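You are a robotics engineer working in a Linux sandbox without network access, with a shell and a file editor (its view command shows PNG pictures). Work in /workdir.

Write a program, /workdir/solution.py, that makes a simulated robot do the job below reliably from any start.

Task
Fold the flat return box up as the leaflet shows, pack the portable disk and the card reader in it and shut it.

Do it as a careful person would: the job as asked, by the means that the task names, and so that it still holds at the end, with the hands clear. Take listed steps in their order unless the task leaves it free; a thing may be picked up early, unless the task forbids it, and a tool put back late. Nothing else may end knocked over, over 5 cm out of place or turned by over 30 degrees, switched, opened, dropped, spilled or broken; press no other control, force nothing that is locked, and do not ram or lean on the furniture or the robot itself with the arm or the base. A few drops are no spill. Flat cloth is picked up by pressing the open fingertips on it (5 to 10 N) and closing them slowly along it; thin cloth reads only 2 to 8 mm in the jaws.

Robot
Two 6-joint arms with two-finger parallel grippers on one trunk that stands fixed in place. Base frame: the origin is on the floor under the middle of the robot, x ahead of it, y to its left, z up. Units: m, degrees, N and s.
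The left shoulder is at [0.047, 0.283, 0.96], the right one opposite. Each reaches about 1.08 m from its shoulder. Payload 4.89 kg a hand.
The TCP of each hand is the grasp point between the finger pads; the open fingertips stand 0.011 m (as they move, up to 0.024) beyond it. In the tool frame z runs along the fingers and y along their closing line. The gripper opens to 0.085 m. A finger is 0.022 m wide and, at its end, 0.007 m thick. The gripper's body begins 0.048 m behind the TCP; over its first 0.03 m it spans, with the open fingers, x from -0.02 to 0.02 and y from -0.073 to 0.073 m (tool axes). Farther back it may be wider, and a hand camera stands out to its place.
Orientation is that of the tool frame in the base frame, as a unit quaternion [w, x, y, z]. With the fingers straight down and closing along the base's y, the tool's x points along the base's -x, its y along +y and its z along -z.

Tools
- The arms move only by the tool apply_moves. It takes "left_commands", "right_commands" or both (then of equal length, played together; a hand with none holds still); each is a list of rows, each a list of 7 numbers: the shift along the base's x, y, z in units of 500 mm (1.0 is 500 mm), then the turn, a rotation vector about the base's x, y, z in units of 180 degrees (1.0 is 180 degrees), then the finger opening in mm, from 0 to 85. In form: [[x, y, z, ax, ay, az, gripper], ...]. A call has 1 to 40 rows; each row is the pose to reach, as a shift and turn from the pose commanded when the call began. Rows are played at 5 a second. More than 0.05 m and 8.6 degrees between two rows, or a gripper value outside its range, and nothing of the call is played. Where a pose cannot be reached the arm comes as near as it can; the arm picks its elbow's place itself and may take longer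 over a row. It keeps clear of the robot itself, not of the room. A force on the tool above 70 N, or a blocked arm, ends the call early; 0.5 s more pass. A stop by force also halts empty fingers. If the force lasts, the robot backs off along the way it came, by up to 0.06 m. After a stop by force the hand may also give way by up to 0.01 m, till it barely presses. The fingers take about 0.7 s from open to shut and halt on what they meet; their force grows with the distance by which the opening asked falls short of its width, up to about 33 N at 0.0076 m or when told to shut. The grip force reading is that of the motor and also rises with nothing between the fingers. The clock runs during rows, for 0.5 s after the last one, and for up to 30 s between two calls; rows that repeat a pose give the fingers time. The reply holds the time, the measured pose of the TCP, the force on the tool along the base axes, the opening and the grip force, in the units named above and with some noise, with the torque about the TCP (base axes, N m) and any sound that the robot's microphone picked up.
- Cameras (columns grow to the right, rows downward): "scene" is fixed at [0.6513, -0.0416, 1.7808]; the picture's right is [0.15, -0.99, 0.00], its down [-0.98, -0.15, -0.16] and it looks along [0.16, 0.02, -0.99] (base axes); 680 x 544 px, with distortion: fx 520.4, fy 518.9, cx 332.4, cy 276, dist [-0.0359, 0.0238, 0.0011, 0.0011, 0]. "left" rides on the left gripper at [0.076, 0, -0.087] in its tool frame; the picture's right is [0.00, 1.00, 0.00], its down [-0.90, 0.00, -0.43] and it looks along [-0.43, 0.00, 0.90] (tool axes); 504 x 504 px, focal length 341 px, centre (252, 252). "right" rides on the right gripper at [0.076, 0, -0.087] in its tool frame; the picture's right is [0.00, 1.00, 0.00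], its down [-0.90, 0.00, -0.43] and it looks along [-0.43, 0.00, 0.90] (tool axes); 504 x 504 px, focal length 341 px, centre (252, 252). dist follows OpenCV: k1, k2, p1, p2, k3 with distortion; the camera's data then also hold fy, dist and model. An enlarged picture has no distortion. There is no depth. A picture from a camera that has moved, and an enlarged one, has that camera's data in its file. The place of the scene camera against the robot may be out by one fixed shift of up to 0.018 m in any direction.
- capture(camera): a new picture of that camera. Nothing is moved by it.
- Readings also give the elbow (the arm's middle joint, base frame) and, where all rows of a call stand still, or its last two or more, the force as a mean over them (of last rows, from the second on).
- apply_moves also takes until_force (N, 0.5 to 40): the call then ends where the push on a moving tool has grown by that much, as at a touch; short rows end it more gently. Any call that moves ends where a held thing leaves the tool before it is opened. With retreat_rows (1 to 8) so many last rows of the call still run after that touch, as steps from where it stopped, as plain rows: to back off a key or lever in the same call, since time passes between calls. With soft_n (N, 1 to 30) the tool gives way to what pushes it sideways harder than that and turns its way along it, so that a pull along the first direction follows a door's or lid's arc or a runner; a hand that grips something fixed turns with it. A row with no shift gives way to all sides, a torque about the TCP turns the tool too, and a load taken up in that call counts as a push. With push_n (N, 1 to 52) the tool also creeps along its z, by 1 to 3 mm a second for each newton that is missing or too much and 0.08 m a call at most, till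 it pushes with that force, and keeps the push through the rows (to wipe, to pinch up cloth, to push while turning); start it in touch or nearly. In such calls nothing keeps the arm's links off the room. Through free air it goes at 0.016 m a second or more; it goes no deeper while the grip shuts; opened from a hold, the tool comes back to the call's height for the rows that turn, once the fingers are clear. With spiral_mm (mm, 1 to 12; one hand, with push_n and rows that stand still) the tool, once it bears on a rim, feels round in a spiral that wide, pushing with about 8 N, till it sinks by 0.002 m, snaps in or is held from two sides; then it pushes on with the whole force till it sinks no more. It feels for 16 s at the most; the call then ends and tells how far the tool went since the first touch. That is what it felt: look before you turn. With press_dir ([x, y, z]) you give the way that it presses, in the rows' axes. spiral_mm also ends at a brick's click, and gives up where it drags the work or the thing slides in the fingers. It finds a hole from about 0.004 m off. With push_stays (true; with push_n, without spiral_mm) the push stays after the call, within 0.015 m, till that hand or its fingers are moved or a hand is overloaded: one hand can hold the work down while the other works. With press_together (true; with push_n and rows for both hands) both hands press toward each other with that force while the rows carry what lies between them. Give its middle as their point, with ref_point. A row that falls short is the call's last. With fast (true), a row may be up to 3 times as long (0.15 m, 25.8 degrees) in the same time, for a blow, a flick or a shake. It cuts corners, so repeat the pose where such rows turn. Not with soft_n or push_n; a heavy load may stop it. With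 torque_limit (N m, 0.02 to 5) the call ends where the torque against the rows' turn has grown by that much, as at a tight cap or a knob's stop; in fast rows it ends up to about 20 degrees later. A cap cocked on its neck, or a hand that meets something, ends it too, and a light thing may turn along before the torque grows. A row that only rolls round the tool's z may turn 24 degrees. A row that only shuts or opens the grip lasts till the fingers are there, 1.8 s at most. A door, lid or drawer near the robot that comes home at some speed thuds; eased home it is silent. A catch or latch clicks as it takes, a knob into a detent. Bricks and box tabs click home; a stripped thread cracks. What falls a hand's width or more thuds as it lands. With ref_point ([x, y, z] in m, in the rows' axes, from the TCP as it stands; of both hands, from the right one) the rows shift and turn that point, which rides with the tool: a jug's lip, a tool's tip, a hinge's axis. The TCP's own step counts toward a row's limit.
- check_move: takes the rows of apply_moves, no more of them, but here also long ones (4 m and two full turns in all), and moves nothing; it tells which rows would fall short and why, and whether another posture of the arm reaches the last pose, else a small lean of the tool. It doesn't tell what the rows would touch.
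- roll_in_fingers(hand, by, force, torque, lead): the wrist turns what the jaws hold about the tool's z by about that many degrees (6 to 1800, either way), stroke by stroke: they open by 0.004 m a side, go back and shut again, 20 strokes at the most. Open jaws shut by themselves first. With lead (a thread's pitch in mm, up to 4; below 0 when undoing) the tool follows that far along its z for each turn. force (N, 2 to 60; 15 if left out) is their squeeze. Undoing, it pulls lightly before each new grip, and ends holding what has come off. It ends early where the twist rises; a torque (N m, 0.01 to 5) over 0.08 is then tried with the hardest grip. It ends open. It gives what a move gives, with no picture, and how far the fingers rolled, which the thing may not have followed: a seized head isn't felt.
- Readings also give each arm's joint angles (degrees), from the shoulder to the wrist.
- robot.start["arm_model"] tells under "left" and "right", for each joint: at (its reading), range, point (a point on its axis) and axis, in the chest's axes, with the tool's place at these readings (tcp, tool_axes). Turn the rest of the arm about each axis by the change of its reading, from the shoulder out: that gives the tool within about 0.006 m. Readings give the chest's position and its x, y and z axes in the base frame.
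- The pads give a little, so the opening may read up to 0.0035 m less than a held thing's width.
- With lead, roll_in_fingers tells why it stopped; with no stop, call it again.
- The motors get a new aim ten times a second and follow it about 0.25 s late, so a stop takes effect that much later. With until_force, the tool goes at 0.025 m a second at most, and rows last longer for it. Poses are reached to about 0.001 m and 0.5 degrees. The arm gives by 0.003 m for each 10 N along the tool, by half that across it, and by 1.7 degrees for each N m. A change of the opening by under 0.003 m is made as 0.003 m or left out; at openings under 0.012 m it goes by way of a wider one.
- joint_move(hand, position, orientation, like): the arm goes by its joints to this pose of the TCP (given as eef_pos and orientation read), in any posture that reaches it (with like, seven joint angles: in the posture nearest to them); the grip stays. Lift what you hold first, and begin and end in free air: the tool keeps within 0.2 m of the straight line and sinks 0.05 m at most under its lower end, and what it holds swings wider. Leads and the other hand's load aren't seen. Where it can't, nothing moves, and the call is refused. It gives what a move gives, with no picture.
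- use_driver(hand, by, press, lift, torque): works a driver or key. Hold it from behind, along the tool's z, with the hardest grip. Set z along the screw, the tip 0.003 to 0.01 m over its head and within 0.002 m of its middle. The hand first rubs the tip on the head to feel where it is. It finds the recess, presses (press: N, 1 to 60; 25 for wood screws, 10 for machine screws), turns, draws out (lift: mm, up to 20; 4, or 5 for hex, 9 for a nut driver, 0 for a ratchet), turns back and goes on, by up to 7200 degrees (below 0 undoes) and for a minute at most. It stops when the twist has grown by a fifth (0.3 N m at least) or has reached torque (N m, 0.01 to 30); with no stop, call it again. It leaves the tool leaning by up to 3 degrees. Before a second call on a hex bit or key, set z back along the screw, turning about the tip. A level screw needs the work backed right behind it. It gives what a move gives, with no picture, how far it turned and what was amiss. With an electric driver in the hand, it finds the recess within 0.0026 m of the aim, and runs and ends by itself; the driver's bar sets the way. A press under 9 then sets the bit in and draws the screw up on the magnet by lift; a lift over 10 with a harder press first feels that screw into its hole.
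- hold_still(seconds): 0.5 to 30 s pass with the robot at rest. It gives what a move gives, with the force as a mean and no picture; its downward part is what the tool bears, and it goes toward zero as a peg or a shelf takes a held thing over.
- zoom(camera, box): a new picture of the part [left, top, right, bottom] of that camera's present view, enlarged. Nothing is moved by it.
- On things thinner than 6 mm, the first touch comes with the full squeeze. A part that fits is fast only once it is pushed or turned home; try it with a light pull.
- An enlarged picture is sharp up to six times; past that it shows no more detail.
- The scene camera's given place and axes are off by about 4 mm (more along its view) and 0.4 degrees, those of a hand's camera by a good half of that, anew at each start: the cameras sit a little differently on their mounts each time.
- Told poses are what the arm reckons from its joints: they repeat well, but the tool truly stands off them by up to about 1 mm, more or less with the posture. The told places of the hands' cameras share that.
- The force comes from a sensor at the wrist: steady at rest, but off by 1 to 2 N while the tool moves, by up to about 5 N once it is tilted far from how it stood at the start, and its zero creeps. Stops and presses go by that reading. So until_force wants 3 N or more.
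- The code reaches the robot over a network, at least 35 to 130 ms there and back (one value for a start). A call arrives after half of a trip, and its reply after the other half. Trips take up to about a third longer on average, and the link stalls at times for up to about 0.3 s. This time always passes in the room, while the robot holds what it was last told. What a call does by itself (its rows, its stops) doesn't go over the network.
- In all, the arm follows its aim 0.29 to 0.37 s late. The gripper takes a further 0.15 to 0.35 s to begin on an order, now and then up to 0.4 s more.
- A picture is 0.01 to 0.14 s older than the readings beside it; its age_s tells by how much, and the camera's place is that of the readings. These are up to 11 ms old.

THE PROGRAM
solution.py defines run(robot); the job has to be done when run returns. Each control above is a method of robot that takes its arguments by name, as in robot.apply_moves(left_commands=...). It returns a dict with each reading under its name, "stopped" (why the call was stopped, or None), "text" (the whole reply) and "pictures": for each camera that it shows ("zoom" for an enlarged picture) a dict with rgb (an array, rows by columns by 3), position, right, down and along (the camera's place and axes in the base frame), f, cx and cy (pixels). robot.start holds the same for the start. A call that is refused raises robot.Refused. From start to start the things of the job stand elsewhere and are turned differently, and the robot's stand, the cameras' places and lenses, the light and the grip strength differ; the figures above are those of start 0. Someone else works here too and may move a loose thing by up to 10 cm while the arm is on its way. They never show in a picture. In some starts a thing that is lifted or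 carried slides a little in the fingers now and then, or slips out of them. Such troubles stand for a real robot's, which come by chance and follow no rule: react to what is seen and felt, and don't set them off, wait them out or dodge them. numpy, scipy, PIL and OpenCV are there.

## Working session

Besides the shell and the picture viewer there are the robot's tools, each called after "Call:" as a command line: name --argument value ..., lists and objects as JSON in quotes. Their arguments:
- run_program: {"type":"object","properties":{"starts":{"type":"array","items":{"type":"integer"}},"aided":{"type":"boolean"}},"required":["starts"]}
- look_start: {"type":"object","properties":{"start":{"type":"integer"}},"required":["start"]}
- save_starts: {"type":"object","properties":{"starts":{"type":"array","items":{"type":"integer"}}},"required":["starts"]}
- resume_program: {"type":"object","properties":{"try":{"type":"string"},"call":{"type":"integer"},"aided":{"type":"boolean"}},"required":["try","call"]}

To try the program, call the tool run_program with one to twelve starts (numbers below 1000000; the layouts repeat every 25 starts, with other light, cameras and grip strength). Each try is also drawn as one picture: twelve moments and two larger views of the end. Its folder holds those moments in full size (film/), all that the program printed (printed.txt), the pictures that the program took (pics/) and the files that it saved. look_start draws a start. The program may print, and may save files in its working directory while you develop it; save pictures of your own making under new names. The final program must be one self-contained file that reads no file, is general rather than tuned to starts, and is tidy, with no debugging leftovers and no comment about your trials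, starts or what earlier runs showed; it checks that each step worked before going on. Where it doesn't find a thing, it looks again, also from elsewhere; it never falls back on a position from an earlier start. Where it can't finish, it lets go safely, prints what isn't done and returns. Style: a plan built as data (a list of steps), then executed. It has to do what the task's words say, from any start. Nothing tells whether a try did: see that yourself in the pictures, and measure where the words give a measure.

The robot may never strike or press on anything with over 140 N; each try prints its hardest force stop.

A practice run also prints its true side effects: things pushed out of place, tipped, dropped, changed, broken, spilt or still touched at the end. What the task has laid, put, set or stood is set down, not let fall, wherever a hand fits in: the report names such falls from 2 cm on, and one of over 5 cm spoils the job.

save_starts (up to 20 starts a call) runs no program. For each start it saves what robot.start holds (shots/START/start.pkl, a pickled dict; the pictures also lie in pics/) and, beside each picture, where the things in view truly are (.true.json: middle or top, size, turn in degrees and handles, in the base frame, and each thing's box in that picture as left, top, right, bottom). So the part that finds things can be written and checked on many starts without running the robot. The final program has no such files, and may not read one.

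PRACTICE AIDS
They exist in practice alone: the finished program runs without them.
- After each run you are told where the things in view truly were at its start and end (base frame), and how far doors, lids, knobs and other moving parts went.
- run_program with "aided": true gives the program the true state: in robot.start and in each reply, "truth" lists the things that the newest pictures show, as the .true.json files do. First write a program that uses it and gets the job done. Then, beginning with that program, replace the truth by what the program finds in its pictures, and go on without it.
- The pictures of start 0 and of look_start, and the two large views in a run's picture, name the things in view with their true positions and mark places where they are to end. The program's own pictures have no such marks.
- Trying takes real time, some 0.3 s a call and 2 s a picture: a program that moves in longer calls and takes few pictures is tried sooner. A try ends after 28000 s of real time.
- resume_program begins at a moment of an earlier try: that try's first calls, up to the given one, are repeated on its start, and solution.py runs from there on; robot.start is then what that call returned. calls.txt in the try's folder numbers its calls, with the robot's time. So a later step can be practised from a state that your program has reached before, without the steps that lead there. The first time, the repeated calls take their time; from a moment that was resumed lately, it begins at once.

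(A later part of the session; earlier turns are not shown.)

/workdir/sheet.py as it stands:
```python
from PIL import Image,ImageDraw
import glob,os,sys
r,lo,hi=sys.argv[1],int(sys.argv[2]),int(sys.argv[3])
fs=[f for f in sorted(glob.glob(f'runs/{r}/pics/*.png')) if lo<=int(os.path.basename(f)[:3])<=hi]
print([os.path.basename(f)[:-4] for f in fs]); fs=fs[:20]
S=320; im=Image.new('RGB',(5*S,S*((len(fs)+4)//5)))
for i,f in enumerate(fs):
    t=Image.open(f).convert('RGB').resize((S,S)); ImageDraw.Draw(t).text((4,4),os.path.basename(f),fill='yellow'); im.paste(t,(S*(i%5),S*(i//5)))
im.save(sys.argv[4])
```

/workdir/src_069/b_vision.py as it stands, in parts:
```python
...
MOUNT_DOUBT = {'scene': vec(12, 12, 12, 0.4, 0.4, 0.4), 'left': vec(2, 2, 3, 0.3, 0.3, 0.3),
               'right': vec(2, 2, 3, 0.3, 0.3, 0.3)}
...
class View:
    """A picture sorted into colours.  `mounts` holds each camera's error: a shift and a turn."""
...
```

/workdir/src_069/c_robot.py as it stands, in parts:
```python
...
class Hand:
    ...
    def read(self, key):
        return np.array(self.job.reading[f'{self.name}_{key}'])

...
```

View /workdir/s1.png

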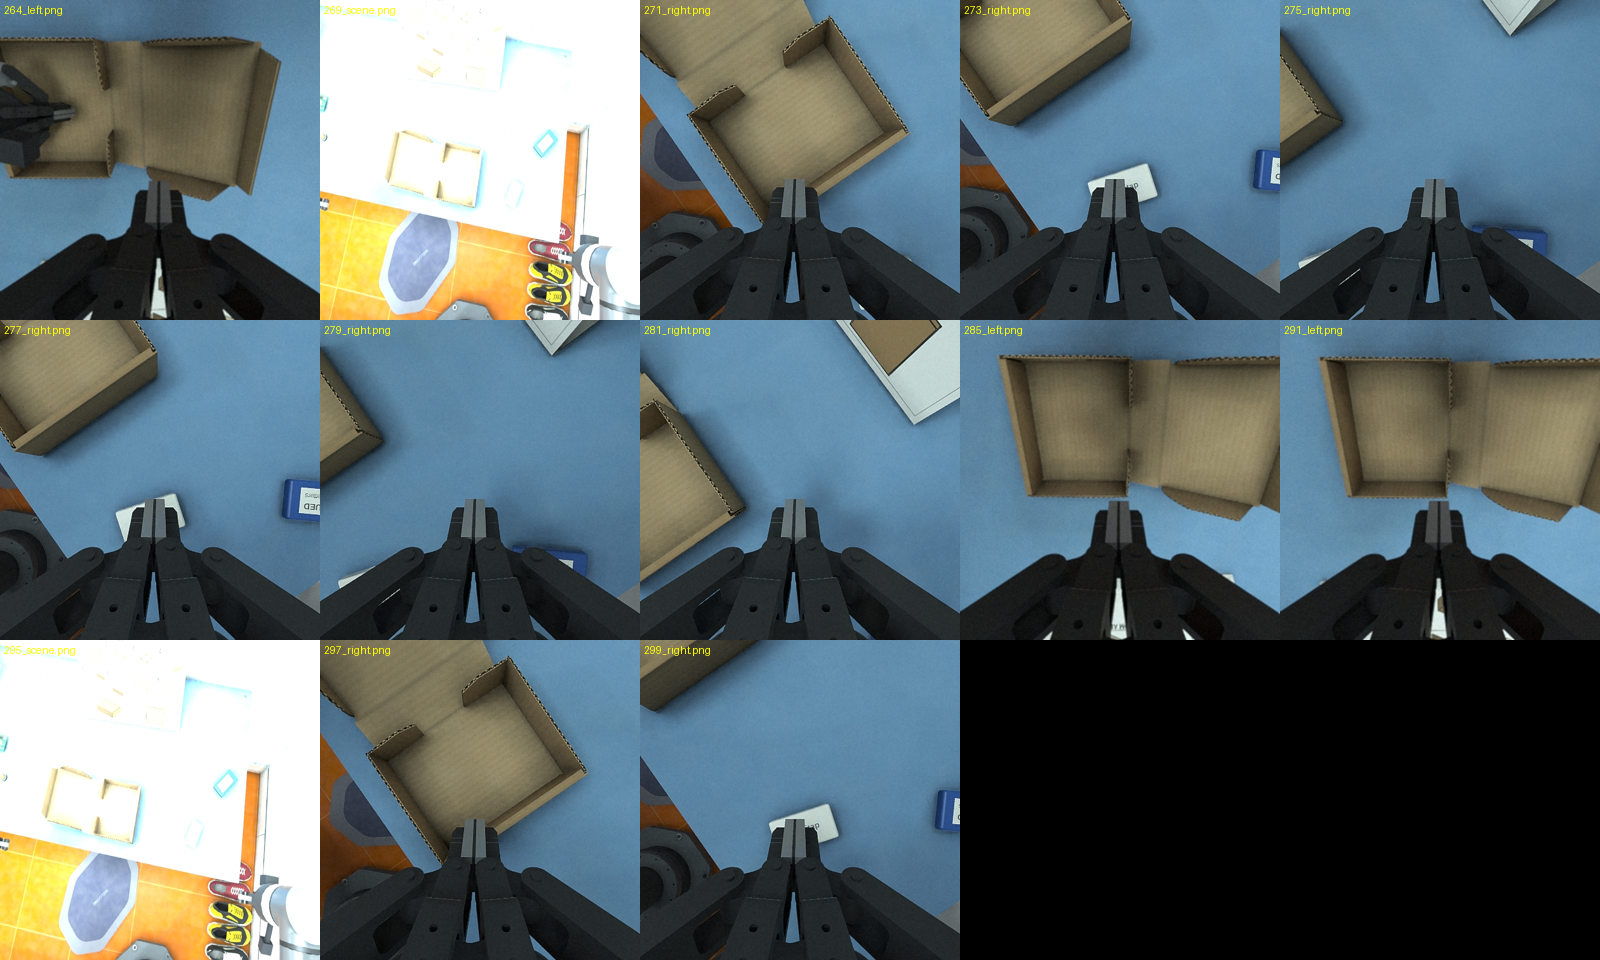

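View /workdir/s2.png

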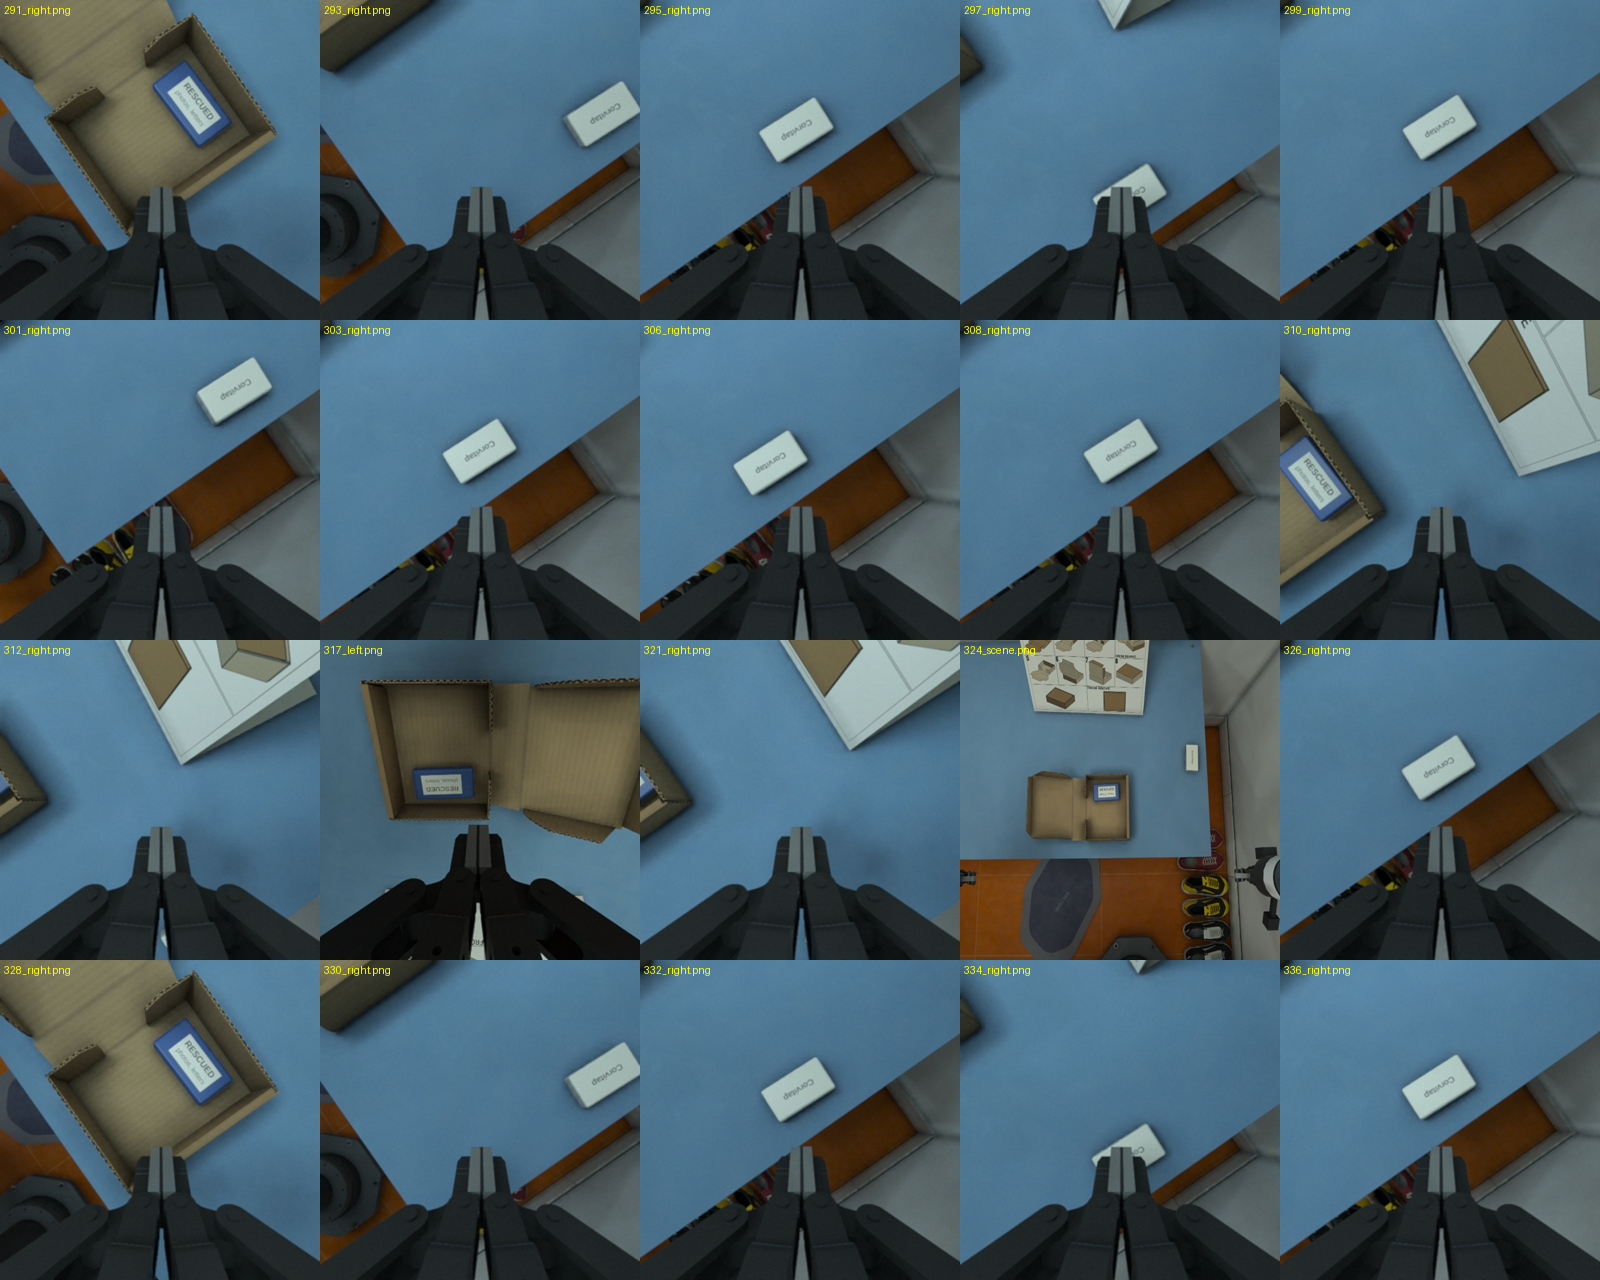

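```bash
cd /workdir && ls shots | wc -l && ls shots | sort -n | tr '\n' ' ' && ls shots/0 shots/0/pics && python3 sheet.py 069_start4013 0 25 s1.png && cat > col.py <<'E'
import glob,json,sys
from PIL import Image
exec(''.join(open(f).read() for f in sorted(glob.glob('src/*.py'))))
np.set_printoptions(precision=2,suppress=True,linewidth=200)
def load(f,mounts=None):
    cam=f[:-4].split('_')[-1]
    d=json.load(open(f[:-4]+'.json')); d['rgb']=np.array(Image.open(f).convert('RGB')); v=View(cam,d,mounts or {c:np.zeros(6) for c in MOUNT_DOUBT}); v.rgb=d['rgb']; return v
E
python3 - <<'E'
exec(open('/workdir/col.py').read())
for f,pts in (('runs/069_start4012/pics/295_right.png',[(225,215),(200,100),(400,50)]),('runs/069_start4012/pics/291_right.png',[(200,200),(400,50),(280,110)]),('runs/069_start4013/pics/273_right.png',[(300,275),(200,230),(100,60)])):
    v=load(f)
    for x,y in pts:
        p=np.median(v.rgb[y-3:y+4,x-3:x+4].reshape(-1,3),0); print(f[9:],p,'warm',round(np.log((p[0]+6)/(p[2]+6)),2),'navy',round(np.log((p[2]+6)/(p[1]+6)),2),[k for k in v.colours if v.colours[k][y,x]],round(float(v.borders['card'][y,x]+.42),2))
E
```

```text
25
0 1 2 3 4 5 6 7 8 9 10 11 12 13 14 15 16 17 18 19 20 21 22 23 24 shots/0:
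pics
start.pkl

shots/0/pics:
000_left.json
000_left.png
000_left.true.json
000_right.json
000_right.png
000_right.true.json
000_scene.json
000_scene.png
000_scene.true.json
['000_left', '000_right', '000_scene', '003_scene', '006_left', '009_left', '014_left', '016_left', '019_left', '023_right', '025_right']
start4012/pics/295_right.png [140. 161. 158.] warm -0.12 navy -0.02 ['white'] 0.49
start4012/pics/295_right.png [ 83. 124. 153.] warm -0.58 navy 0.2 ['table', 'no card'] 0.01
start4012/pics/295_right.png [ 77. 119. 148.] warm -0.62 navy 0.21 ['table', 'no card'] -0.01
start4012/pics/291_right.png [125. 123.  93.] warm 0.28 navy -0.26 ['card'] 0.88
start4012/pics/291_right.png [ 86. 130. 159.] warm -0.58 navy 0.19 ['table', 'no card'] 0.02
start4012/pics/291_right.png [ 52.  80. 125.] warm -0.81 navy 0.42 ['navy'] -0.23
start4013/pics/273_right.png [172. 194. 192.] warm -0.11 navy -0.01 ['white'] 0.45
start4013/pics/273_right.png [ 98. 143. 174.] warm -0.55 navy 0.19 ['table', 'no card'] 0.01
start4013/pics/273_right.png [150. 141. 108.] warm 0.31 navy -0.25 ['card'] 0.86
```

View /workdir/s1.png

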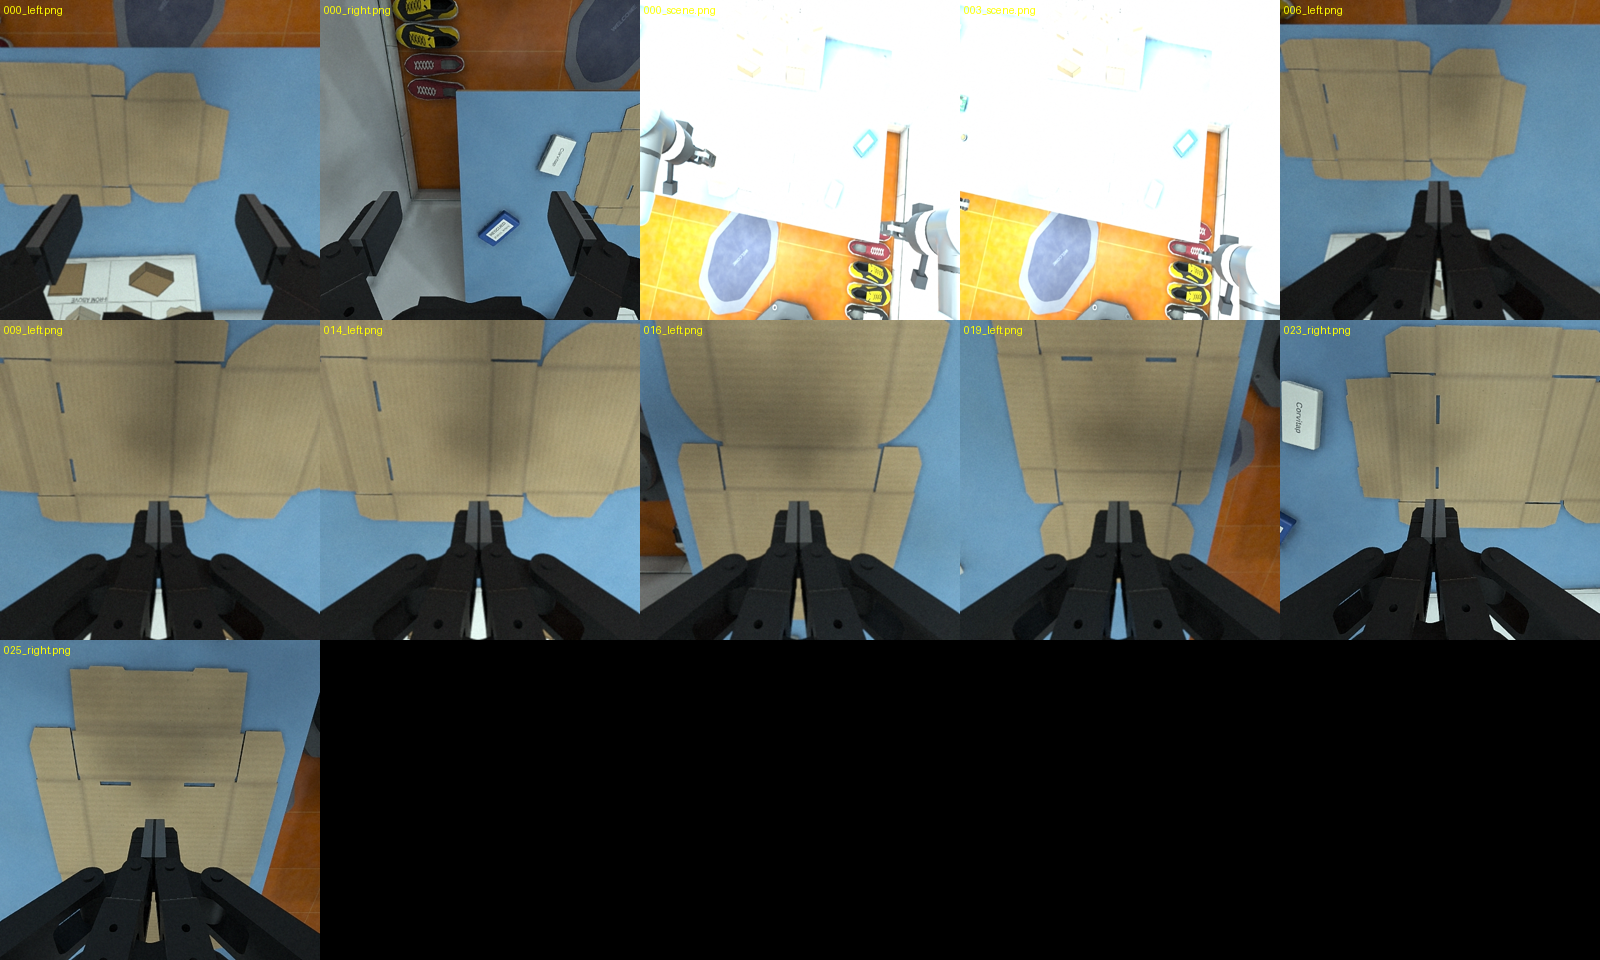

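Call:
save_starts --starts '[5000,5001,5002,5003,5004,5005,5006,5007,5008,5009,5010,5011,5012,5013,5014,5015,5016,5017,4012,4013]'

```text
shots/5000: start.pkl, pics/000_scene.true.json, pics/000_right.true.json, pics/000_left.true.json
shots/5001: start.pkl, pics/000_scene.true.json, pics/000_right.true.json, pics/000_left.true.json
shots/5002: start.pkl, pics/000_scene.true.json, pics/000_right.true.json, pics/000_left.true.json
shots/5003: start.pkl, pics/000_scene.true.json, pics/000_right.true.json, pics/000_left.true.json
shots/5004: start.pkl, pics/000_scene.true.json, pics/000_right.true.json, pics/000_left.true.json
shots/5005: start.pkl, pics/000_scene.true.json, pics/000_right.true.json, pics/000_left.true.json
shots/5006: start.pkl, pics/000_scene.true.json, pics/000_right.true.json, pics/000_left.true.json
shots/5007: start.pkl, pics/000_scene.true.json, pics/000_right.true.json, pics/000_left.true.json
shots/5008: start.pkl, pics/000_scene.true.json, pics/000_right.true.json, pics/000_left.true.json
shots/5009: start.pkl, pics/000_scene.true.json, pics/000_right.true.json, pics/000_left.true.json
shots/5010: start.pkl, pics/000_scene.true.json, pics/000_right.true.json, pics/000_left.true.json
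shots/5011: start.pkl, pics/000_scene.true.json, pics/000_right.true.json, pics/000_left.true.json
shots/5012: start.pkl, pics/000_scene.true.json, pics/000_right.true.json, pics/000_left.true.json
shots/5013: start.pkl, pics/000_scene.true.json, pics/000_right.true.json, pics/000_left.true.json
shots/5014: start.pkl, pics/000_scene.true.json, pics/000_right.true.json, pics/000_left.true.json
shots/5015: start.pkl, pics/000_scene.true.json, pics/000_right.true.json, pics/000_left.true.json
shots/5016: start.pkl, pics/000_scene.true.json, pics/000_right.true.json, pics/000_left.true.json
shots/5017: start.pkl, pics/000_scene.true.json, pics/000_right.true.json, pics/000_left.true.json
shots/4012: start.pkl, pics/000_scene.true.json, pics/000_right.true.json, pics/000_left.true.json
shots/4013: start.pkl, pics/000_scene.true.json, pics/000_right.true.json, pics/000_left.true.json
```

```bash
cd /workdir && ls && wc -l src/*.py && cat src/b_vision.py
```

```text
b4.py
build.py
chk.py
chk_shut.py
cmp.py
cmp2.py
cmp_3022.png
cmp_back.png
cmp_end.png
col.py
dev.py
dry.py
e1.py
geo0.py
gp.py
lg.py
lib0.py
mc.py
mc2.py
mont.py
ops.py
pics
reach.py
rect.py
rp.py
runs
s1.png
s2.png
sheet.py
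shots
solution.py
solution_062.py
solution_069.py
src
src_046
src_053
src_056
src_058
src_062
src_069
src_pre
start0
t1.py
t2.py
t3.py
t4.py
t5.py
t6.py
tab.py
tab2.py
tidy1.py
tk.py
top.py
top_.py
tr.py
tv.py
tv2.py
v
x1.py
x2.py
x3.py
x4.py
x5.py
  161 src/a_model.py
  231 src/b_vision.py
  246 src/c_robot.py
  157 src/d_job.py
  406 src/e_fold.py
  331 src/g_pack.py
   44 src/z_plan.py
 1576 total
# -------------------------------------------------------------------------------------- vision

GRID = 3.0
GRID_X = np.arange(450, 1200, GRID)
GRID_Y = np.arange(-560, 720, GRID)
MOUNT_DOUBT = {'scene': vec(12, 12, 12, 0.4, 0.4, 0.4), 'left': vec(2, 2, 3, 0.3, 0.3, 0.3),
               'right': vec(2, 2, 3, 0.3, 0.3, 0.3)}
Fit = namedtuple('Fit', 'share doubt')


class View:
    """A picture sorted into colours.  `mounts` holds each camera's error: a shift and a turn."""

    def __init__(self, camera, picture, mounts):
        self.camera, self.mounts = camera, mounts
        self.position = 1000 * np.array(picture['position'])
        self.axes = np.column_stack([picture[key] for key in ('right', 'down', 'along')])
        self.focal = vec(picture['f'], picture.get('fy', picture['f']))
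        self.centre = vec(picture['cx'], picture['cy']) - 0.5
        self.dist = picture.get('dist')
        rgb = cv2.GaussianBlur(np.float32(picture['rgb']), (0, 0), 0.7) + 6
        red, green, blue = np.moveaxis(rgb, 2, 0)
        self.shape = green.shape

        # Tints are taken against the table's, which cancels the camera's colour cast.
        warm, navy, usual = np.log(red / blue), np.log(blue / green), (-0.46, 0.17)
        for spread in (0.25, 0.15, 0.1):
            near = (np.hypot(warm - usual[0], 2 * (navy - usual[1])) < spread) & (green > 70)
            if near.mean() > 0.02:
                usual = np.median(warm[near]), np.median(navy[near])
        warm, navy = warm - usual[0], navy - usual[1]
        light = np.median(green[near]) if near.any() else 130
        self.colours = {
            'table': (abs(warm) < 0.22) & (abs(navy) < 0.11) & (green > 0.35 * light),
            'card': (warm > 0.68) & (warm < 1.6) & (green > 0.2 * light),
            'white': (warm > 0.25) & (warm < 0.68) & (green > 0.55 * light),
            'navy': (navy > 0.12) & (warm < 0),
        }
        self.colours['no card'] = self.colours['table'] | ((warm > 1.7) & (red > 0.5 * light))
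        # Each of these passes through zero where a thing of that colour borders on the table.
        self.borders = {'card': warm - 0.42, 'white': warm - 0.25, 'navy': navy - 0.12}

    def eye(self, mount=None):
        mount = self.mounts[self.camera] if mount is None else mount
        return self.position + self.axes @ mount[:3], self.axes @ turn(mount[3:], 1)

    def project(self, points, mount=None):
        position, axes = self.eye(mount)
        rays = (points - position) @ axes
        flat = rays[..., :2] / np.maximum(rays[..., 2:], 5)
        if self.dist is not None:
            k1, k2, p1, p2, k3 = self.dist
            x, y = flat[..., 0], flat[..., 1]
            r = np.minimum(x * x + y * y, 1.5)
            gain = 1 + r * (k1 + r * (k2 + r * k3))
            flat = np.stack([x * gain + 2 * p1 * x * y + p2 * (r + 2 * x * x),
                             y * gain + 2 * p2 * x * y + p1 * (r + 2 * y * y)], -1)
        return flat * self.focal + self.centre

    def cover(self, plates):
        """The pixels that these plates hide."""
        mask = np.zeros(self.shape, np.uint8)
        for corners in plates.values():
            fill_hull(mask, self.project(corners))
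        return mask

    def from_above(self, image, height):
        """An image of this view as it lies on the grid at a height."""
        grid = np.stack(np.broadcast_arrays(GRID_X[:, None], GRID_Y[None, :], height), -1)
        return sample(image, self.project(grid))


def fill_hull(mask, points):
    hull = cv2.convexHull(np.float32(np.clip(points, -8000, 8000)))
    cv2.fillConvexPoly(mask, np.int32(np.round(hull * 16)), 1, cv2.LINE_8, 4)


def sample(image, pixels):
    return cv2.remap(np.float32(image), np.float32(pixels), None, cv2.INTER_LINEAR)


def mean_under(image, mask):
    """The mean of an image under a mask, for each place of the mask."""
    return cv2.filter2D(image, -1, np.float32(mask / mask.sum()), borderType=cv2.BORDER_CONSTANT)


def search(view, thing, yaws):
    """Looks for a thing's outline all over the table; gives a score of up to 1 and the pose."""
    height = thing.floor + thing.thickness / 2
    main = view.colours[thing.colour]
    # The navy disk carries a white label, and an item may lie in the box as well as on the table.
    own = main | (view.colours['white'] & (thing.colour == 'navy'))
    ground = view.colours['table'] | (view.colours['card'] & (thing.colour != 'card'))
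    main, own, ground = (view.from_above(mask, height) for mask in (main, own, ground))
    if thing.colour == 'card':
        own -= ground
    eye, along = view.eye()[0], view.axes[:, 2]
    middle = (eye + along * (height - eye[2]) / along[2])[:2]
    half = int((max(np.abs(flat).max() for flat in thing.flat.values()) * 1.15 + 25) / GRID)
    best = 0.0, None
    for yaw in yaws:
        inside = np.zeros((2 * half + 1,) * 2, np.uint8)
        for corners in thing.plates(vec(*middle, yaw)).values():
            shadow = eye + (corners - eye) * ((eye[2] - height) / (eye[2] - corners[:, 2:]))
            fill_hull(inside, (shadow[:, 1::-1] - middle[::-1]) / GRID + half)
        ring = cv2.dilate(inside, np.ones((9, 9), np.uint8)) - inside
        within, around = mean_under(own, inside), mean_under(ground, ring)
        score = 0.6 * within + 0.4 * around if thing.colour == 'card' else within * around
        if thing.colour == 'navy':
            score *= np.minimum(1, mean_under(main, inside) / 0.2)
        i, j = np.unravel_index(score.argmax(), score.shape)
        if score[i, j] > best[0]:
            best = score[i, j], vec(GRID_X[i], GRID_Y[j], yaw)
    return best


def find_edges(view, thing, plates, parts, reach):
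    """Pairs points of the model's outline with the border seen within `reach` mm of each.

    Gives the points as weights on the plates' corners, the border's pixels and normals, and the
    number of points that are in plain view.
    """
    corners = np.vstack(list(plates.values()))
    weights, start = [], 0
    for part, plate in plates.items():
        if part in parts:
            hull = start + cv2.convexHull(np.float32(view.project(plate)), returnPoints=False)[:, 0]
            for i, j in zip(hull, np.roll(hull, -1)):
                count = int(np.linalg.norm(corners[j] - corners[i]) / 4)
                weights += [(i, j, (k + 0.5) / count) for k in range(1, count - 1)]
        start += len(plate)
    i, j, t = np.transpose(weights)
    blend = np.zeros((len(t), len(corners)))
    blend[np.arange(len(t)), i.astype(int)], blend[np.arange(len(t)), j.astype(int)] = 1 - t, t
    points = blend @ corners
    pixels = view.project(points)
    along = view.project(points + 0.01 * (corners[j.astype(int)] - corners[i.astype(int)])) - pixels
    along /= np.maximum(np.linalg.norm(along, axis=1, keepdims=True), 1e-9)
    normals = along[:, ::-1] * (1, -1)
    scale = view.focal[0] / np.linalg.norm(points - view.position, axis=1)

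    def profile(image, offsets):
        return sample(image, pixels[:, None] + normals[:, None] * np.asarray(offsets)[..., None])

    free = ((profile(view.cover(plates), [2, 4, 7]).max(1) < 0.1)
            & (pixels > 4).all(1) & (pixels < np.subtract(view.shape[::-1], 5)).all(1))
    offsets = np.arange(-(int(reach * scale.max()) + 5), int(reach * scale.max()) + 6)
    border, own, table = (profile(image, offsets) for image in (
        view.borders[thing.colour], view.colours[thing.colour], view.colours['table']))
    k = np.arange(4, len(offsets) - 4)
    crossing = ((border[:, k] > 0) & (border[:, k + 1] <= 0)
                & (own[:, k - 1] + own[:, k - 2] + own[:, k - 3] + own[:, k - 4] > 1.5)
                & (table[:, k + 2] + table[:, k + 3] + table[:, k + 4] > 2))
    place = offsets[k] + border[:, k] / np.maximum(border[:, k] - border[:, k + 1], 1e-6)
    place = np.where(crossing, place, 1e4)
    place = place[np.arange(len(place)), np.abs(place).argmin(1)]
    found = free & (np.abs(place) < reach * scale + 1)
    zero = len(offsets) // 2
    plain = found | (free & (table[:, zero - 4] + own[:, zero - 4] > 0.5)
                     & (table[:, zero + 4] + own[:, zero + 4] > 0.5))
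    return blend[found], (pixels + normals * place[:, None])[found], normals[found], plain.sum()


def fit(views, thing, parts=None, reach=10, doubt=(20, 20, 8), floor=0, hinges=(), calibrate=False):
    """Moves the model onto the outline seen in these views.

    The pose is fitted within `doubt`, and if asked also the floor's height, the angles of some
    creases and the cameras' mounts.  Gives the share of the outline that then matches, and the
    doubt that is left in the pose.
    """
    cameras = sorted({view.camera for view in views}) if calibrate else []
    mounts = views[0].mounts
    state = np.concatenate([thing.pose, [thing.floor], [thing.angles[hinge] for hinge in hinges]]
                           + [mounts[camera] for camera in cameras])
    spread = np.concatenate([doubt, [floor + 1e-3], [15.0] * len(hinges)]
                            + [MOUNT_DOUBT[camera] for camera in cameras])
    own = 4 + len(hinges)
    prior = np.concatenate([state[:own], np.zeros(6 * len(cameras))])
    # Misses count in pixels, but from close by in steps of 0.8 mm.
    units = [max(1, 0.8 * view.focal[0] / np.linalg.norm(thing.at(0, 0, 0) - view.position))
             for view in views]

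    def misses(state):
        plates = thing.plates(state[:3], state[3], zip(hinges, state[4:own]))
        corners = np.vstack(list(plates.values()))
        varied = dict(zip(cameras, state[own:].reshape(-1, 6)))
        return np.concatenate([
            np.sum((view.project(blend @ corners, varied.get(view.camera)) - pixels) * normals, 1)
            / unit for view, unit, (blend, pixels, normals, _) in zip(views, units, edges)])

    for span in (reach, reach, 0.6 * reach, 0.4 * reach, 4, 3, 2.5):
        plates = thing.plates()
        edges = [find_edges(view, thing, plates, parts or plates, max(span, 2.5)) for view in views]
        miss = misses(state)
        if len(miss) < 12:
            return Fit(0.0, np.array(doubt, float))
        slopes = np.column_stack([(misses(state + nudge) - miss) / 0.05
                                  for nudge in 0.05 * np.eye(len(state))])
        step = np.zeros(len(state))
        for _ in range(4):
            weight = 0.25 / (1 + ((miss + slopes @ step) / (0.3 * span)) ** 2) ** 2
            stiffness = slopes.T @ (slopes * weight[:, None]) + np.diag(spread ** -2.0)
            pull = (prior - state) / spread ** 2 - slopes.T @ (weight * miss)
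            step = np.linalg.solve(stiffness, pull)
        state = state + step
        thing.pose, thing.floor = state[:3], state[3]
        thing.angles.update(zip(hinges, state[4:own]))
        mounts.update(zip(cameras, state[own:].reshape(-1, 6)))
    return Fit((np.abs(misses(state)) < 2).sum() / sum(edge[3] for edge in edges),
               np.sqrt(np.diag(np.linalg.inv(stiffness))[:3]))


def fitting_angles(views, thing, hinge, angles):
    """The least and the greatest of these angles of a crease at which the outline is as seen."""
    votes = [view.colours['card'].astype(np.int8) - view.colours['no card'] for view in views]
    scores = np.array([sum(vote[view.cover(thing.plates(angles={hinge: angle})) > 0].sum()
                           for view, vote in zip(views, votes)) for angle in angles])
    good = np.asarray(angles)[scores >= scores.max() - 30 - 0.03 * np.ptp(scores)]
    return good.min(), good.max()


def table_corner(views, height):
    """The x of the table's edge that faces the robot, and the y of its right edge."""
    table = np.max([view.from_above(view.colours['table'], height) for view in views], 0)
    corner = []
    for grid, counts in ((GRID_X, table.sum(1)), (GRID_Y, table.sum(0))):
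        rise = [counts[i:i + 8].min() - counts[i - 8:i].max() for i in range(8, len(grid) * 2 // 5)]
        corner.append(grid[8 + int(np.argmax(rise))])
    return np.array(corner)
```

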